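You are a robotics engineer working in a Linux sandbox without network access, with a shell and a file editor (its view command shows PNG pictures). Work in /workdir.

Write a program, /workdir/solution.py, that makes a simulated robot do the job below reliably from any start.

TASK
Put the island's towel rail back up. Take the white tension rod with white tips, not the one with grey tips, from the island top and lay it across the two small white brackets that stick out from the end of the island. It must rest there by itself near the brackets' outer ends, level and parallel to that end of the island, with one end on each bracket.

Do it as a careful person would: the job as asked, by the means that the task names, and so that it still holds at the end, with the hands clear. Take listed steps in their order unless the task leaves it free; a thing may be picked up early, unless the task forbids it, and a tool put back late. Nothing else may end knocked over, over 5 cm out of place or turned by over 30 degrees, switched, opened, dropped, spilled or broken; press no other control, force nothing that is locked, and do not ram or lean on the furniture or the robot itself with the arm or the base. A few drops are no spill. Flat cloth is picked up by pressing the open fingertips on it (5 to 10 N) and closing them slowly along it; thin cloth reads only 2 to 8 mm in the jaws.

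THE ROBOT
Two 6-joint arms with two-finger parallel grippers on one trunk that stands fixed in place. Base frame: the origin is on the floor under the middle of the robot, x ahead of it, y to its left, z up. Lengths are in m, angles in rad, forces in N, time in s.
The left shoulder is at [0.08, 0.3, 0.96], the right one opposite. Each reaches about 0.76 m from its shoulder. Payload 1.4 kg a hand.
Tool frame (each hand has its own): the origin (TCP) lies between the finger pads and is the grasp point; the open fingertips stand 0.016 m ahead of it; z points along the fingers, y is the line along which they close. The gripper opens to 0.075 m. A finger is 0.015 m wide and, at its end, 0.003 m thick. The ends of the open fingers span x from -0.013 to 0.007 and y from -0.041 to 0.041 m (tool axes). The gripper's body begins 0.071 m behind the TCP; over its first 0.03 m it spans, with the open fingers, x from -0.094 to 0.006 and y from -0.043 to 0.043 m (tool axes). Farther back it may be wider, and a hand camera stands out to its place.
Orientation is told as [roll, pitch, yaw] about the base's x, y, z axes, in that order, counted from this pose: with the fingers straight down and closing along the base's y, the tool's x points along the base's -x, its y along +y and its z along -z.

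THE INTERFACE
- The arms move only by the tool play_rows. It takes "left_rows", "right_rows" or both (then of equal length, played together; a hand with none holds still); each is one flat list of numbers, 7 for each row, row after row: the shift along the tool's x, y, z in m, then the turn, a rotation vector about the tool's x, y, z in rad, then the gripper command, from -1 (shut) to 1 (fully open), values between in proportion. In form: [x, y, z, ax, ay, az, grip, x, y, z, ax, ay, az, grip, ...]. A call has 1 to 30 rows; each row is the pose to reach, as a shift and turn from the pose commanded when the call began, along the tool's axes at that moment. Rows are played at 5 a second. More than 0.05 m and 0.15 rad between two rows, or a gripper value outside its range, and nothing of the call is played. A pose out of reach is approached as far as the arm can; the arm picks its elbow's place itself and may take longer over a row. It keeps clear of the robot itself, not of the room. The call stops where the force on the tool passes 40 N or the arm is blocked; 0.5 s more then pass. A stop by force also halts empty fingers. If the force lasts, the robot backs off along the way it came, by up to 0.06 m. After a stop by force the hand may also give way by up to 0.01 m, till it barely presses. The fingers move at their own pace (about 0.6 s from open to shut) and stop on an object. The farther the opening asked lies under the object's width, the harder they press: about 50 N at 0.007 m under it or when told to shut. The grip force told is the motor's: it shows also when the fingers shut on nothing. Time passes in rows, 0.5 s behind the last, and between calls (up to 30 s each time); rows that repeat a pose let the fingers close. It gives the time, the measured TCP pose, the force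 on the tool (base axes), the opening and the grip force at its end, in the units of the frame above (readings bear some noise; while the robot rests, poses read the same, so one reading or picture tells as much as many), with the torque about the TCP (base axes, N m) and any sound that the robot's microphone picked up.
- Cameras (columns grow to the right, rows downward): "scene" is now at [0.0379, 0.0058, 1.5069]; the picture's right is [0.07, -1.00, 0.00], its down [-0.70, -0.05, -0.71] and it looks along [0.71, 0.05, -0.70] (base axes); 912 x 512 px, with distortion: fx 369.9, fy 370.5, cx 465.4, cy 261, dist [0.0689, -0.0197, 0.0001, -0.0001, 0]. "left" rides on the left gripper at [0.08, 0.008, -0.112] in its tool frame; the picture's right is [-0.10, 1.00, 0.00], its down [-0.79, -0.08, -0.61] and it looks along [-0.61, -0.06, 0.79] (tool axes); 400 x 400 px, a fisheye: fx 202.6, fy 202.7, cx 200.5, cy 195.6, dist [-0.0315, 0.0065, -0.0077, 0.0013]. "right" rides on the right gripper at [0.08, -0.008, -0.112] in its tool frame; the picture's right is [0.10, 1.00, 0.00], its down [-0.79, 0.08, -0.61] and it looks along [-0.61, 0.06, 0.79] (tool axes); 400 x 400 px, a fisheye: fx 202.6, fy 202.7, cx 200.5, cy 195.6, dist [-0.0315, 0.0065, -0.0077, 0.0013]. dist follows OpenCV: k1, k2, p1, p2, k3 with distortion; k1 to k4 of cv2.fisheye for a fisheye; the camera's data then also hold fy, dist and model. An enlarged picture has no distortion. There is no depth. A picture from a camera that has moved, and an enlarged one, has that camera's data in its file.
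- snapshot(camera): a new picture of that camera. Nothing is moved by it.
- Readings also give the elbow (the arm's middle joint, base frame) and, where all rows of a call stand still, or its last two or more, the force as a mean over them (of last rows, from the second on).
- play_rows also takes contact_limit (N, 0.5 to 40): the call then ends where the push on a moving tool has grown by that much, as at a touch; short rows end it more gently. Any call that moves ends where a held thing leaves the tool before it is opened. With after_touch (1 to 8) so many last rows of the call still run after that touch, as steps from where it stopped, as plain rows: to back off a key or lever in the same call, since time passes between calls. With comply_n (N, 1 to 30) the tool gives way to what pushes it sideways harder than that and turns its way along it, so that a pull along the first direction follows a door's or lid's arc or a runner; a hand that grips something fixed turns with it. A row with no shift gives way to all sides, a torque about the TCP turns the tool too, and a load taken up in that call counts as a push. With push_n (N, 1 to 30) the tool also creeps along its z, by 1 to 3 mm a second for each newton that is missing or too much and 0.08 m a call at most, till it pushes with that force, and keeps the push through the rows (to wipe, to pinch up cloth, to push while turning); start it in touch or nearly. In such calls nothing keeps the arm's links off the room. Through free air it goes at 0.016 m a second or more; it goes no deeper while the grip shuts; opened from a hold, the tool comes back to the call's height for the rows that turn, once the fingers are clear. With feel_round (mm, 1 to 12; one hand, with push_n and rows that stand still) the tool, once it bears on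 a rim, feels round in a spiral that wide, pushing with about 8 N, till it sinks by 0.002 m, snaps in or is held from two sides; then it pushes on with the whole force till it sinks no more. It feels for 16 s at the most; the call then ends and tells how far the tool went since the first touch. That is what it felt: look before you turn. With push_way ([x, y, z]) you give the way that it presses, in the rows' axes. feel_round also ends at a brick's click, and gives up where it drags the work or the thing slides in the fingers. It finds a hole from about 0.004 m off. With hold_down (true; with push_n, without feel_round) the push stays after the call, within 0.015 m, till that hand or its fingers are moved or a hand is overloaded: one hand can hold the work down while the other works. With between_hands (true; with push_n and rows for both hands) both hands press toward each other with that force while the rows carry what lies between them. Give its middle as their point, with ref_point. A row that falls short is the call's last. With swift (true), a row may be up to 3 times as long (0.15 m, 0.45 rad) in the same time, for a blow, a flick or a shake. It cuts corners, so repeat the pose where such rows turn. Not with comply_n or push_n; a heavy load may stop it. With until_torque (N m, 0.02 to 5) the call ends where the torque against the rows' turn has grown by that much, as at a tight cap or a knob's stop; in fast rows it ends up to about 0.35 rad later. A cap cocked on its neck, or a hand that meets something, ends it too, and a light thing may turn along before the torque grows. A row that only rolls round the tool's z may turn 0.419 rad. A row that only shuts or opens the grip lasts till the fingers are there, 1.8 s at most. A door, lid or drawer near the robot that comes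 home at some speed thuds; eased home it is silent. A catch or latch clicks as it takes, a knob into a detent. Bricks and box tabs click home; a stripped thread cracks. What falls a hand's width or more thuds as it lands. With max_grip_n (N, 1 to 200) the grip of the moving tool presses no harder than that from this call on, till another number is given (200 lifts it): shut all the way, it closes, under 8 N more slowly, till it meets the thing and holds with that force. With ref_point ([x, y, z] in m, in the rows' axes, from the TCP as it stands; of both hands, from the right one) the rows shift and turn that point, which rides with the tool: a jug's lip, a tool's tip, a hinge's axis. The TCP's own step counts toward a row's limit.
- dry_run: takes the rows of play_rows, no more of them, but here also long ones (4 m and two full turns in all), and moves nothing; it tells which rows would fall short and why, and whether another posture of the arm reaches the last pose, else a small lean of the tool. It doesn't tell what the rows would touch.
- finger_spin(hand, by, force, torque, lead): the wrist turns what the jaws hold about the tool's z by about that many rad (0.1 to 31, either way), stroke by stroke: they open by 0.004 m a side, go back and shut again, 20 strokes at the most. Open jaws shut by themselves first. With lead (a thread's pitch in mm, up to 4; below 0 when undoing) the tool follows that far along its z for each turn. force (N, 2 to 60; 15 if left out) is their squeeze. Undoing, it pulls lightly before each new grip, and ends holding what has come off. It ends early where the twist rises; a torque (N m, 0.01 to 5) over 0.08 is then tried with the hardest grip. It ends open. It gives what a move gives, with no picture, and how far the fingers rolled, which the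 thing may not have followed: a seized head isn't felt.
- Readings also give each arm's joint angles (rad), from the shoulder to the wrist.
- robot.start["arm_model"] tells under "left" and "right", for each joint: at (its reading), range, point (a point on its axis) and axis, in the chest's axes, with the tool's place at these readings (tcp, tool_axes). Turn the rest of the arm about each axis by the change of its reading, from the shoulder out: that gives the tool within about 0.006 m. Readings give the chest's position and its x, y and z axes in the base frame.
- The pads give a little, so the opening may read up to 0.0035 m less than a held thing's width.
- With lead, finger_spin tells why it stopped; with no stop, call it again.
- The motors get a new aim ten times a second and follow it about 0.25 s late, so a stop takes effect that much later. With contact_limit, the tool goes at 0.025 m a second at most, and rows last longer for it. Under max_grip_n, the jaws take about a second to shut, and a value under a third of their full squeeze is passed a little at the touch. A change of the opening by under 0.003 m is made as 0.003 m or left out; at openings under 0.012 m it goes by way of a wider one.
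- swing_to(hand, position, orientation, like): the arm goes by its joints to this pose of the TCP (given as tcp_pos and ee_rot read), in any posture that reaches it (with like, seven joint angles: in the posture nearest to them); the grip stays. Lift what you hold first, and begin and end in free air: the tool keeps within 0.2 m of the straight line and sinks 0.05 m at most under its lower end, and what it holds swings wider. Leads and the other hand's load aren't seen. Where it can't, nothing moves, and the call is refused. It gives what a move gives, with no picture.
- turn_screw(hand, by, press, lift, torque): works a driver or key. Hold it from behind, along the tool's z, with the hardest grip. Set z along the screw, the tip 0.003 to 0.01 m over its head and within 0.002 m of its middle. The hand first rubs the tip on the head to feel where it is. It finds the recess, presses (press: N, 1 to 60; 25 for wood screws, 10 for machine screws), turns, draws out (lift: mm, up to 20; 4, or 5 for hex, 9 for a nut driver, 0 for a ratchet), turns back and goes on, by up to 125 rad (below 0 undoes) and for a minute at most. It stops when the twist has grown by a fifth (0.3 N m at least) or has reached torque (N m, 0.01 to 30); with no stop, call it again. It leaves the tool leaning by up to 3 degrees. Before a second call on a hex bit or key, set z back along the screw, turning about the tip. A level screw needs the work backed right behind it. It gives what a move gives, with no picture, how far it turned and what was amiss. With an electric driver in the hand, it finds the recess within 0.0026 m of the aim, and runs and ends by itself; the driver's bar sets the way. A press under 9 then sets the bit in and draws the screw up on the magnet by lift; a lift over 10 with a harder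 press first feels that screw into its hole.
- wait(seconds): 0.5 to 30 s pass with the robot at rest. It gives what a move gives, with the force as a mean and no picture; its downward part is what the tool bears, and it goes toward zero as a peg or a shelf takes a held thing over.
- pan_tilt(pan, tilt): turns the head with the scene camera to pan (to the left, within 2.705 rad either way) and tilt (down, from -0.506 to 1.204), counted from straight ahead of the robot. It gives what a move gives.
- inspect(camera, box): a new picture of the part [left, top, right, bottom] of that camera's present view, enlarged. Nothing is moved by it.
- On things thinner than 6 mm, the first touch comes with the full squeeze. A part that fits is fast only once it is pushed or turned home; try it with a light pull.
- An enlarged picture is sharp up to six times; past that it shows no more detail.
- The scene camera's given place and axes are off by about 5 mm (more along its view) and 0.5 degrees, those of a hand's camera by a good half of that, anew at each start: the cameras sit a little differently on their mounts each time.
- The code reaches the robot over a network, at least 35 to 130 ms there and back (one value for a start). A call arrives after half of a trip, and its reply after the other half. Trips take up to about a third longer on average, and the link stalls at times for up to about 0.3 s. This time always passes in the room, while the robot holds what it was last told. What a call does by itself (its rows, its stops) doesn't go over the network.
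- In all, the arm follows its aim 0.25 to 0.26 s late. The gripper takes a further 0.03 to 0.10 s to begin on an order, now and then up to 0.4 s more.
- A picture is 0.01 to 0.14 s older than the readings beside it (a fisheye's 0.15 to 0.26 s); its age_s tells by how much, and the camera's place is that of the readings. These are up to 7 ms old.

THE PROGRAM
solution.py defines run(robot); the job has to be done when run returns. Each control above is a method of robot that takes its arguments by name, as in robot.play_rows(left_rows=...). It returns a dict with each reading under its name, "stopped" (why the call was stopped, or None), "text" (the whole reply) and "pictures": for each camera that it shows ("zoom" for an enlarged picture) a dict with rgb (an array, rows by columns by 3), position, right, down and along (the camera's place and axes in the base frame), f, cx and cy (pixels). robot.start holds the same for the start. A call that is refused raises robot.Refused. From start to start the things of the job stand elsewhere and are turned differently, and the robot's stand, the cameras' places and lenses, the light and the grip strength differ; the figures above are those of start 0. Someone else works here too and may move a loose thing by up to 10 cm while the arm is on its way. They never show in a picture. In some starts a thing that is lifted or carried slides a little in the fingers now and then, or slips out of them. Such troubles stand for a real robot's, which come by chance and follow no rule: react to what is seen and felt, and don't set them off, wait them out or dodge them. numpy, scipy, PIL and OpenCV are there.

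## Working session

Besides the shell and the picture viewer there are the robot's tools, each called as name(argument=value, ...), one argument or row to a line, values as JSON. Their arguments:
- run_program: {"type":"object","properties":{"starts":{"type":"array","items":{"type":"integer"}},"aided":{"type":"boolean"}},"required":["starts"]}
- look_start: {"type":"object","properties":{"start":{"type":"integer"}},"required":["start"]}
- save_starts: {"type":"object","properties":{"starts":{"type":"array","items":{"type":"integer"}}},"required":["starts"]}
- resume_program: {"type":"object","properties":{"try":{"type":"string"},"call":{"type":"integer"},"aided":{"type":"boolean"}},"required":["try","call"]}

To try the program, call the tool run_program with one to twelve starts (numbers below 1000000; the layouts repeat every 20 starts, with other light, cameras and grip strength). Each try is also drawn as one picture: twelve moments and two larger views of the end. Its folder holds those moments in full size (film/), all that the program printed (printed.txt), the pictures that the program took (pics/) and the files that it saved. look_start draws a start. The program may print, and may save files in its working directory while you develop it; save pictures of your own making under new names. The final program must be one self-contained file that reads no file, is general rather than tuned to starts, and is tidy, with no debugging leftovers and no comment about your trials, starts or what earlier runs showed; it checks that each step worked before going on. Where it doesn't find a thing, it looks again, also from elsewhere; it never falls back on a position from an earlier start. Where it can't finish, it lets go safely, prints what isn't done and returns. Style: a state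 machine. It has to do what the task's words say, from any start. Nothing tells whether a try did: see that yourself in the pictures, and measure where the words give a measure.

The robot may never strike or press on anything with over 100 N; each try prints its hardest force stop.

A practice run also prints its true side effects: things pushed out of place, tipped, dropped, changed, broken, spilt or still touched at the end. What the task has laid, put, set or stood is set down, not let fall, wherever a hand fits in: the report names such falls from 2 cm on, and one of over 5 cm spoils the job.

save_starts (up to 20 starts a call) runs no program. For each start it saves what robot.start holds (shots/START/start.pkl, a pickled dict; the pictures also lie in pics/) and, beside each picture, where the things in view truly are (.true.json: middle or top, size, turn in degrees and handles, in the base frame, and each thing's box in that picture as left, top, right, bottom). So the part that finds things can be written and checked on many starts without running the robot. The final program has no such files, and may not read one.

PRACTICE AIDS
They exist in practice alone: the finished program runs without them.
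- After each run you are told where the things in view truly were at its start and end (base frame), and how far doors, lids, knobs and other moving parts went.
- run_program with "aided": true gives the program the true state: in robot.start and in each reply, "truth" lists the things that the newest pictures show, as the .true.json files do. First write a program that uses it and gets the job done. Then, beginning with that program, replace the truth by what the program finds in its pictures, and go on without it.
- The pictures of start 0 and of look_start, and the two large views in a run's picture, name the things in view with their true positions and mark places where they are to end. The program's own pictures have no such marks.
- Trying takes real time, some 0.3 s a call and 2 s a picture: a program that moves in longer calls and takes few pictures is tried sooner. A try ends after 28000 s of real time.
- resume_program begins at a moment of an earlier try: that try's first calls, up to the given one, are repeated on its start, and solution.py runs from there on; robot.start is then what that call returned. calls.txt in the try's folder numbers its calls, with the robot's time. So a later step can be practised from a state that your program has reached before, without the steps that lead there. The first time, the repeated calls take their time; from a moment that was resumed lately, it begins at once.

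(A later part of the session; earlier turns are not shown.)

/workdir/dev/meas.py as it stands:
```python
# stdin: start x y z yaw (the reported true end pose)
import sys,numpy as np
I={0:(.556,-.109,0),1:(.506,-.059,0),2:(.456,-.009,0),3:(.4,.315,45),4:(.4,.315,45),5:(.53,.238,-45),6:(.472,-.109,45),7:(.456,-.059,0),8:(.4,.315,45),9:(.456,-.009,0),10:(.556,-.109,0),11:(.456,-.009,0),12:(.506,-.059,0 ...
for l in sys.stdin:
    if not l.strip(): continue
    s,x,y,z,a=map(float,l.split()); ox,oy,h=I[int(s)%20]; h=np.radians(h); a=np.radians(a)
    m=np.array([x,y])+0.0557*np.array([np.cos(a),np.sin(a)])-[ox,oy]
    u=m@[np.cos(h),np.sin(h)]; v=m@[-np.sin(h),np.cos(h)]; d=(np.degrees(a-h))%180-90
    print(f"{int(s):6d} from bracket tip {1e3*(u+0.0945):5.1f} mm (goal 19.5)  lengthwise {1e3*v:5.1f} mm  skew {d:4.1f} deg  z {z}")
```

View /workdir/view/finals.png

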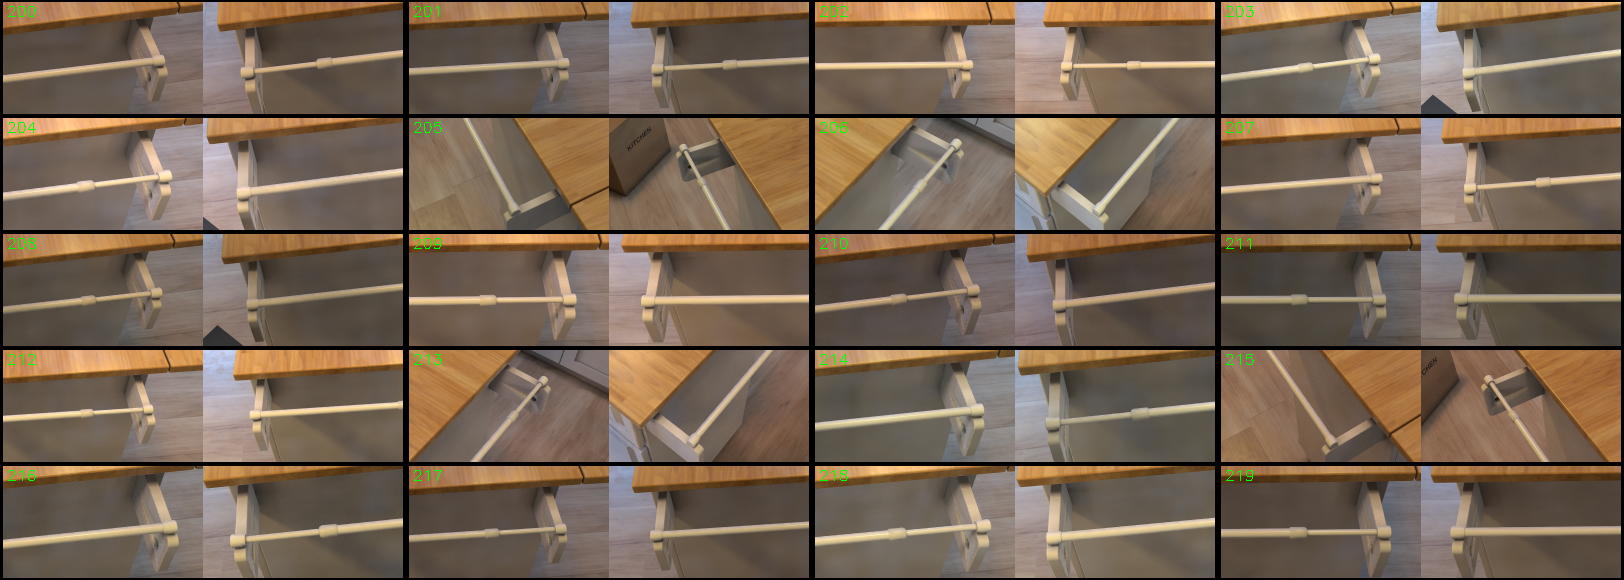

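View /workdir/runs/025_start217/film.png

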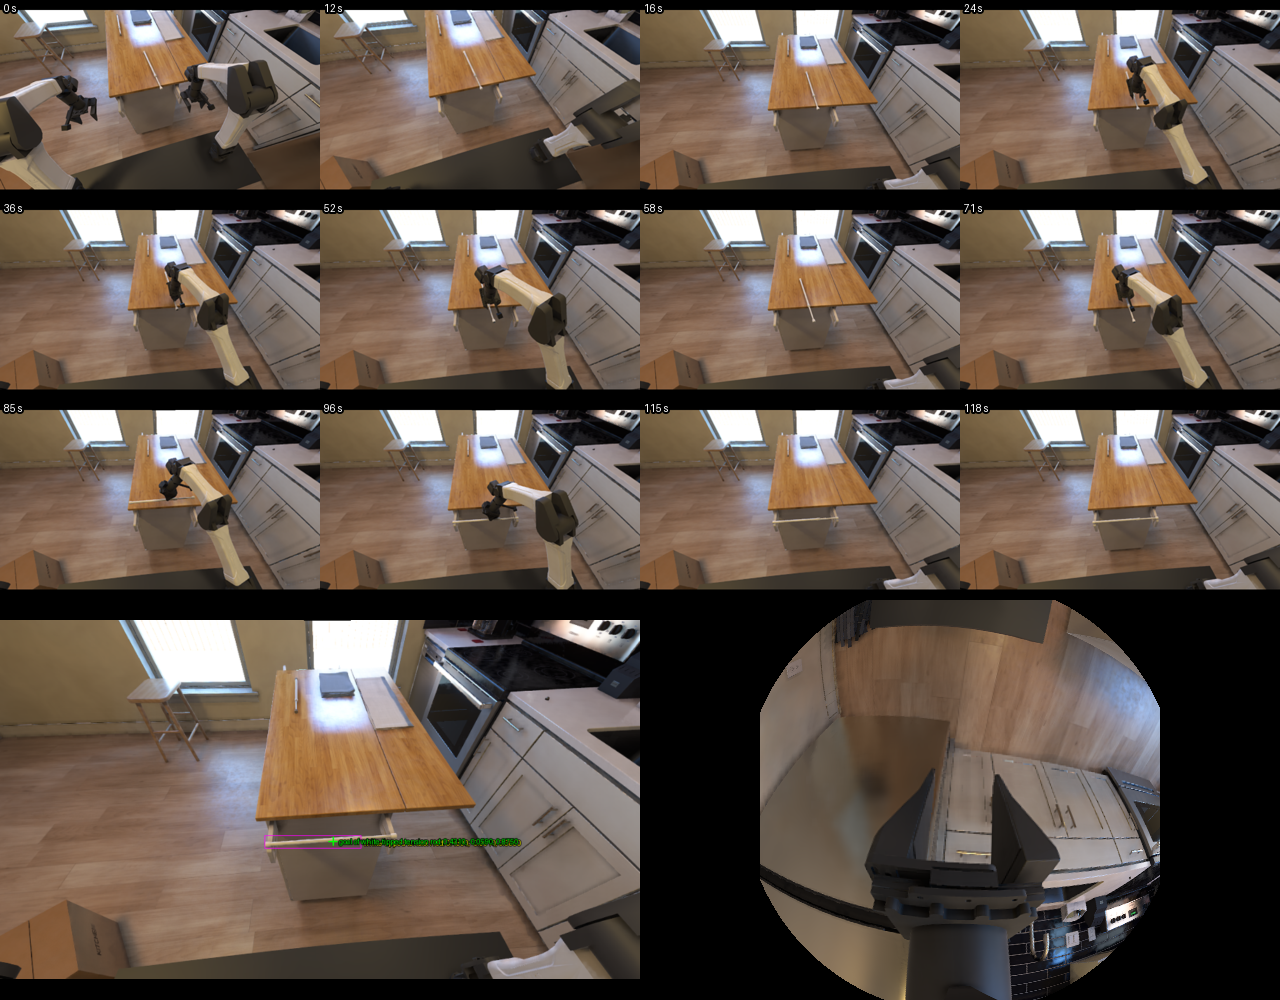

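run_program(
  starts=[41005,73125,260015,888835,17734,502254,64417,930077,351200,777710,12346,640013],
)

```text
start 41005: the program ran to its end; ended at 87 s after 63 calls; force stops 0; side effects: none; picture: runs/026_start41005/film.png
truly, at the start (base frame, m): white-tipped tension rod middle [0.466, 0.008, 0.93], turned -1.0 degrees; sprung end of the white-tipped tension rod middle [0.655, 0.005, 0.93], slid to -0.0 (shut 0.0, open 0.05)
truly, at the end (base frame, m): white-tipped tension rod middle [0.438, 0.251, 0.885], turned 45.0 degrees
truly, parts that move: sprung end of the white-tipped tension rod slides from 0 (shut) to 50 (open) mm: -0 at the start, -0 to -0 on the way, -0 at the end
The rod rests on both brackets, near their outer ends.

start 73125: the program ran to its end; ended at 78 s after 64 calls; force stops 0; side effects: none; picture: runs/026_start73125/film.png
truly, at the start (base frame, m): white-tipped tension rod middle [0.466, 0.008, 0.93], turned -1.0 degrees; sprung end of the white-tipped tension rod middle [0.655, 0.005, 0.93], slid to -0.0 (shut 0.0, open 0.05)
truly, at the end (base frame, m): white-tipped tension rod middle [0.438, 0.253, 0.885], turned 45.0 degrees
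truly, parts that move: sprung end of the white-tipped tension rod slides from 0 (shut) to 50 (open) mm: -0 at the start, -0 to -0 on the way, -0 at the end
The rod rests on both brackets, near their outer ends.

start 260015: the program ran to its end; ended at 80 s after 63 calls; force stops 0; side effects: none; picture: runs/026_start260015/film.png
truly, at the start (base frame, m): white-tipped tension rod middle [0.56, -0.041, 0.93], turned 1.0 degrees
truly, at the end (base frame, m): white-tipped tension rod middle [0.435, 0.181, 0.885], turned 45.0 degrees
truly, parts that move: sprung end of the white-tipped tension rod slides from 0 (shut) to 50 (open) mm: -0 at the start, -0 to -0 on the way, -0 at the end
The rod rests on both brackets, near their outer ends.

start 888835: the program ran to its end; ended at 73 s after 62 calls; force stops 0; side effects: none; picture: runs/026_start888835/film.png
truly, at the start (base frame, m): white-tipped tension rod middle [0.56, -0.041, 0.93], turned 1.0 degrees
truly, at the end (base frame, m): white-tipped tension rod middle [0.436, 0.181, 0.885], turned 46.0 degrees
truly, parts that move: sprung end of the white-tipped tension rod slides from 0 (shut) to 50 (open) mm: -0 at the start, -0 to -0 on the way, -0 at the end
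The rod rests on both brackets, near their outer ends.

start 17734: the program ran to its end; ended at 81 s after 63 calls; force stops 0; side effects: none; picture: runs/026_start17734/film.png
truly, at the start (base frame, m): white-tipped tension rod middle [0.697, 0.353, 0.93], turned -120.0 degrees; sprung end of the white-tipped tension rod middle [0.604, 0.19, 0.93], slid to -0.0 (shut 0.0, open 0.05)
truly, at the end (base frame, m): white-tipped tension rod middle [0.42, 0.259, 0.885], turned 134.0 degrees; sprung end of the white-tipped tension rod middle [0.289, 0.394, 0.885], slid to -0.0 (shut 0.0, open 0.05)
truly, parts that move: sprung end of the white-tipped tension rod slides from 0 (shut) to 50 (open) mm: -0 at the start, -0 to -0 on the way, -0 at the end; right island drawer slides from 0 (shut) to 300 (open) mm: 0 at the start, 0 to 0 on the way, 0 at the end
The rod rests on both brackets, near their outer ends.

start 502254: the program ran to its end; ended at 85 s after 62 calls; force stops 0; side effects: none; picture: runs/026_start502254/film.png
truly, at the start (base frame, m): white-tipped tension rod middle [0.697, 0.353, 0.93], turned -120.0 degrees; sprung end of the white-tipped tension rod middle [0.604, 0.19, 0.93], slid to -0.0 (shut 0.0, open 0.05)
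truly, at the end (base frame, m): white-tipped tension rod middle [0.423, 0.262, 0.885], turned 135.0 degrees; sprung end of the white-tipped tension rod middle [0.29, 0.395, 0.885], slid to -0.0 (shut 0.0, open 0.05)
truly, parts that move: sprung end of the white-tipped tension rod slides from 0 (shut) to 50 (open) mm: -0 at the start, -0 to -0 on the way, -0 at the end; right island drawer slides from 0 (shut) to 300 (open) mm: 0 at the start, 0 to 0 on the way, 0 at the end
The rod rests on both brackets, near their outer ends.

start 64417: the program ran to its end; ended at 118 s after 92 calls; force stops 0; side effects: none; picture: runs/026_start64417/film.png
truly, at the start (base frame, m): white-tipped tension rod middle [0.722, -0.114, 0.93], turned -175.0 degrees; sprung end of the white-tipped tension rod middle [0.535, -0.13, 0.93], slid to -0.0 (shut 0.0, open 0.05)
truly, at the end (base frame, m): white-tipped tension rod middle [0.427, -0.002, 0.885], turned -90.0 degrees
truly, parts that move: sprung end of the white-tipped tension rod slides from 0 (shut) to 50 (open) mm: -0 at the start, -0 to -0 on the way, -0 at the end; right island drawer slides from 0 (shut) to 300 (open) mm: 0 at the start, 0 to 0 on the way, 0 at the end
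The rod rests on both brackets, near their outer ends.

start 930077: the program ran to its end; ended at 125 s after 96 calls; force stops 0; side effects: none; picture: runs/026_start930077/film.png
truly, at the start (base frame, m): white-tipped tension rod middle [0.722, -0.114, 0.93], turned -175.0 degrees; sprung end of the white-tipped tension rod middle [0.535, -0.13, 0.93], slid to -0.0 (shut 0.0, open 0.05)
truly, at the end (base frame, m): white-tipped tension rod middle [0.431, -0.001, 0.885], turned -90.0 degrees
truly, parts that move: sprung end of the white-tipped tension rod slides from 0 (shut) to 50 (open) mm: -0 at the start, -0 to -0 on the way, -0 at the end; right island drawer slides from 0 (shut) to 300 (open) mm: 0 at the start, 0 to 0 on the way, 0 at the end
The rod rests on both brackets, near their outer ends.

start 351200: the program ran to its end; ended at 87 s after 72 calls; force stops 0; side effects: none; picture: runs/026_start351200/film.png
truly, at the start (base frame, m): white-tipped tension rod middle [0.588, -0.046, 0.93], turned 81.0 degrees; sprung end of the white-tipped tension rod middle [0.618, 0.14, 0.93], slid to -0.0 (shut 0.0, open 0.05)
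truly, at the end (base frame, m): white-tipped tension rod middle [0.484, -0.164, 0.885], turned 90.0 degrees
truly, parts that move: sprung end of the white-tipped tension rod slides from 0 (shut) to 50 (open) mm: -0 at the start, -0 to -0 on the way, -0 at the end; right island drawer slides from 0 (shut) to 300 (open) mm: 0 at the start, 0 to 0 on the way, 0 at the end
The rod rests on both brackets, near their outer ends.

start 777710: the program ran to its end; ended at 78 s after 63 calls; force stops 0; side effects: none; picture: runs/026_start777710/film.png
truly, at the start (base frame, m): white-tipped tension rod middle [0.654, -0.094, 0.93], turned -134.0 degrees; sprung end of the white-tipped tension rod middle [0.522, -0.229, 0.93], slid to -0.0 (shut 0.0, open 0.05)
truly, at the end (base frame, m): white-tipped tension rod middle [0.483, -0.054, 0.885], turned -89.0 degrees
truly, parts that move: sprung end of the white-tipped tension rod slides from 0 (shut) to 50 (open) mm: -0 at the start, -0 to -0 on the way, -0 at the end; right island drawer slides from 0 (shut) to 300 (open) mm: 0 at the start, 0 to 0 on the way, 0 at the end
The rod rests on both brackets, near their outer ends.

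start 12346: the program ran to its end; ended at 82 s after 62 calls; force stops 0; side effects: none; picture: runs/026_start12346/film.png
truly, at the start (base frame, m): white-tipped tension rod middle [0.522, 0.11, 0.93], turned 9.0 degrees; right island drawer middle [0.644, 0.176, 0.784], slid to 0.0 (shut 0.0, open 0.3); sprung end of the white-tipped tension rod middle [0.708, 0.14, 0.93], slid to -0.0 (shut 0.0, open 0.05)
truly, at the end (base frame, m): white-tipped tension rod middle [0.379, -0.125, 0.885], turned -45.0 degrees
truly, parts that move: right island drawer slides from 0 (shut) to 300 (open) mm: 0 at the start, 0 to 0 on the way, 0 at the end; sprung end of the white-tipped tension rod slides from 0 (shut) to 50 (open) mm: -0 at the start, -0 to -0 on the way, -0 at the end
The rod rests on both brackets, near their outer ends.

start 640013: the program ran to its end; ended at 81 s after 71 calls; force stops 0; side effects: none; picture: runs/026_start640013/film.png
truly, at the start (base frame, m): white-tipped tension rod middle [0.591, 0.176, 0.929], turned -46.0 degrees; right island drawer middle [0.644, 0.176, 0.784], slid to 0.0 (shut 0.0, open 0.3); sprung end of the white-tipped tension rod middle [0.722, 0.041, 0.93], slid to -0.0 (shut 0.0, open 0.05)
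truly, at the end (base frame, m): white-tipped tension rod middle [0.379, -0.12, 0.885], turned -45.0 degrees
truly, parts that move: right island drawer slides from 0 (shut) to 300 (open) mm: 0 at the start, 0 to 0 on the way, 0 at the end; sprung end of the white-tipped tension rod slides from 0 (shut) to 50 (open) mm: -0 at the start, -0 to -0 on the way, -0 at the end; sprung end of the grey-tipped tension rod slides from 0 (shut) to 50 (open) mm: -0 at the start, -0 to -0 on the way, -0 at the end
the rod isn't in its place yet; next: ALIGN
The rod rests on both brackets, near their outer ends.
```

```bash
cd /workdir && python3 dev/meas.py <<'EOF'
41005 0.438 0.251 0.885 45
73125 0.438 0.253 0.885 45
260015 0.435 0.181 0.885 45
888835 0.436 0.181 0.885 46
17734 0.42 0.259 0.885 134
502254 0.423 0.262 0.885 135
64417 0.427 -0.002 0.885 -90
930077 0.431 -0.001 0.885 -90
351200 0.484 -0.164 0.885 90
777710 0.483 -0.054 0.885 -89
12346 0.379 -0.125 0.885 -45
640013 0.379 -0.12 0.885 -45
EOF
python3 - <<'EOF'
import glob,cv2,numpy as np
rows=[]
for d in sorted(glob.glob('/workdir/runs/026_start*')):
    z=sorted(glob.glob(d+'/pics/*_zoom.png'))[-2:]
    im=np.hstack([cv2.resize(cv2.imread(p),(230,129),interpolation=cv2.INTER_AREA) for p in z]); cv2.putText(im,d.split('start')[1],(3,14),0,.5,(0,255,0),1)
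    rows.append(cv2.copyMakeBorder(im,2,2,3,3,cv2.BORDER_CONSTANT))
cv2.imwrite('/workdir/view/finals2.png',np.vstack([np.hstack(rows[i:i+3]) for i in range(0,12,3)]))
EOF
cmp solution.py runs/026_start640013/solution.py && echo same file; grep -n "#" solution.py | cut -c1-150
```

```text
 41005 from bracket tip  20.3 mm (goal 19.5)  lengthwise  -0.2 mm  skew  0.0 deg  z 0.885
 73125 from bracket tip  18.8 mm (goal 19.5)  lengthwise   1.3 mm  skew  0.0 deg  z 0.885
260015 from bracket tip  17.4 mm (goal 19.5)  lengthwise  -1.6 mm  skew  0.0 deg  z 0.885
888835 from bracket tip  17.2 mm (goal 19.5)  lengthwise  -0.9 mm  skew  1.0 deg  z 0.885
 17734 from bracket tip  20.5 mm (goal 19.5)  lengthwise   2.0 mm  skew -1.0 deg  z 0.885
502254 from bracket tip  23.8 mm (goal 19.5)  lengthwise   2.0 mm  skew  0.0 deg  z 0.885
 64417 from bracket tip  15.5 mm (goal 19.5)  lengthwise   1.3 mm  skew  0.0 deg  z 0.885
930077 from bracket tip  19.5 mm (goal 19.5)  lengthwise   2.3 mm  skew  0.0 deg  z 0.885
351200 from bracket tip  22.5 mm (goal 19.5)  lengthwise   0.7 mm  skew  0.0 deg  z 0.885
777710 from bracket tip  22.5 mm (goal 19.5)  lengthwise  -0.7 mm  skew  1.0 deg  z 0.885
 12346 from bracket tip  17.4 mm (goal 19.5)  lengthwise  -1.3 mm  skew  0.0 deg  z 0.885
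640013 from bracket tip  21.0 mm (goal 19.5)  lengthwise   2.3 mm  skew  0.0 deg  z 0.885
same file
13:# The island, in its own frame: x runs in from the top's end, y to the left from midway between the brackets.
20:# The rod. Its profile runs from the thick end: from, radius, to, radius, number of outline points.
30:# The robot.
61:# --- The arms' geometry ---
148:# --- Pictures and their edges ---
185:# What an outline expects on its inner side (to the left of its tangent): any change, brighter, warmer.
256:# --- Finding the island and its brackets ---
346:# --- Finding the rod ---
348:# Edge strengths: under FAINT counts against a rod; it is seen over CLEAR, or over PLAIN where nothing hides it.
511:# --- Choosing a hand, a grasp and a route ---
657:# --- Moving and looking ---
797:# --- The job ---
849:    # States
1004:        # Barely open jaws still cage the rod, so that it comes to rest between them and doesn't roll off.
1028:    # What the states share
```

View /workdir/view/finals2.png

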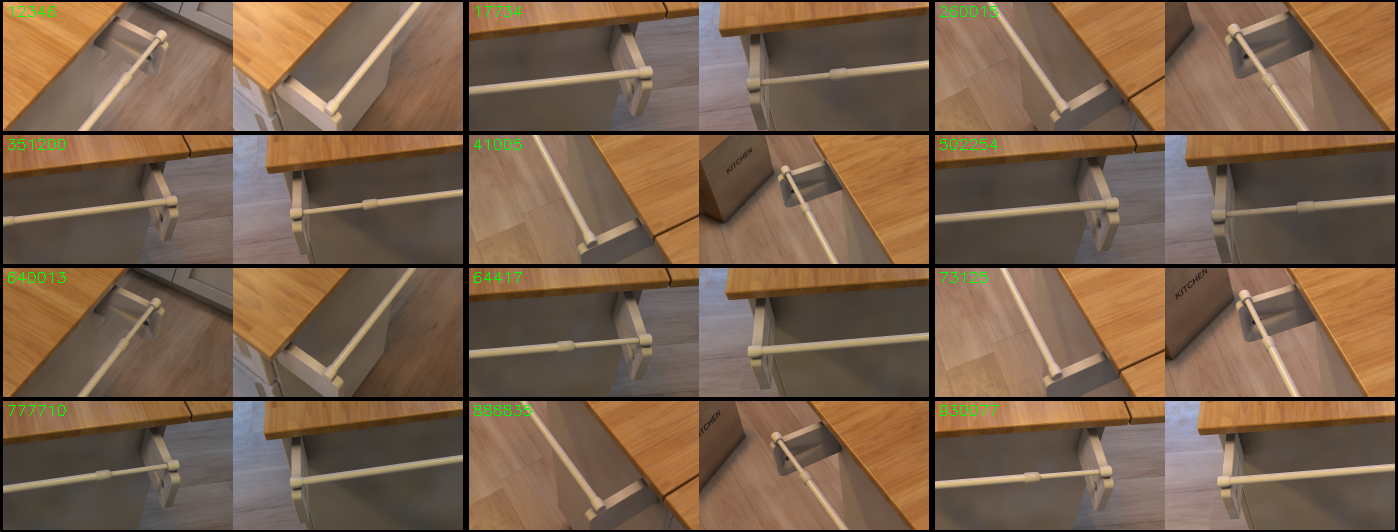

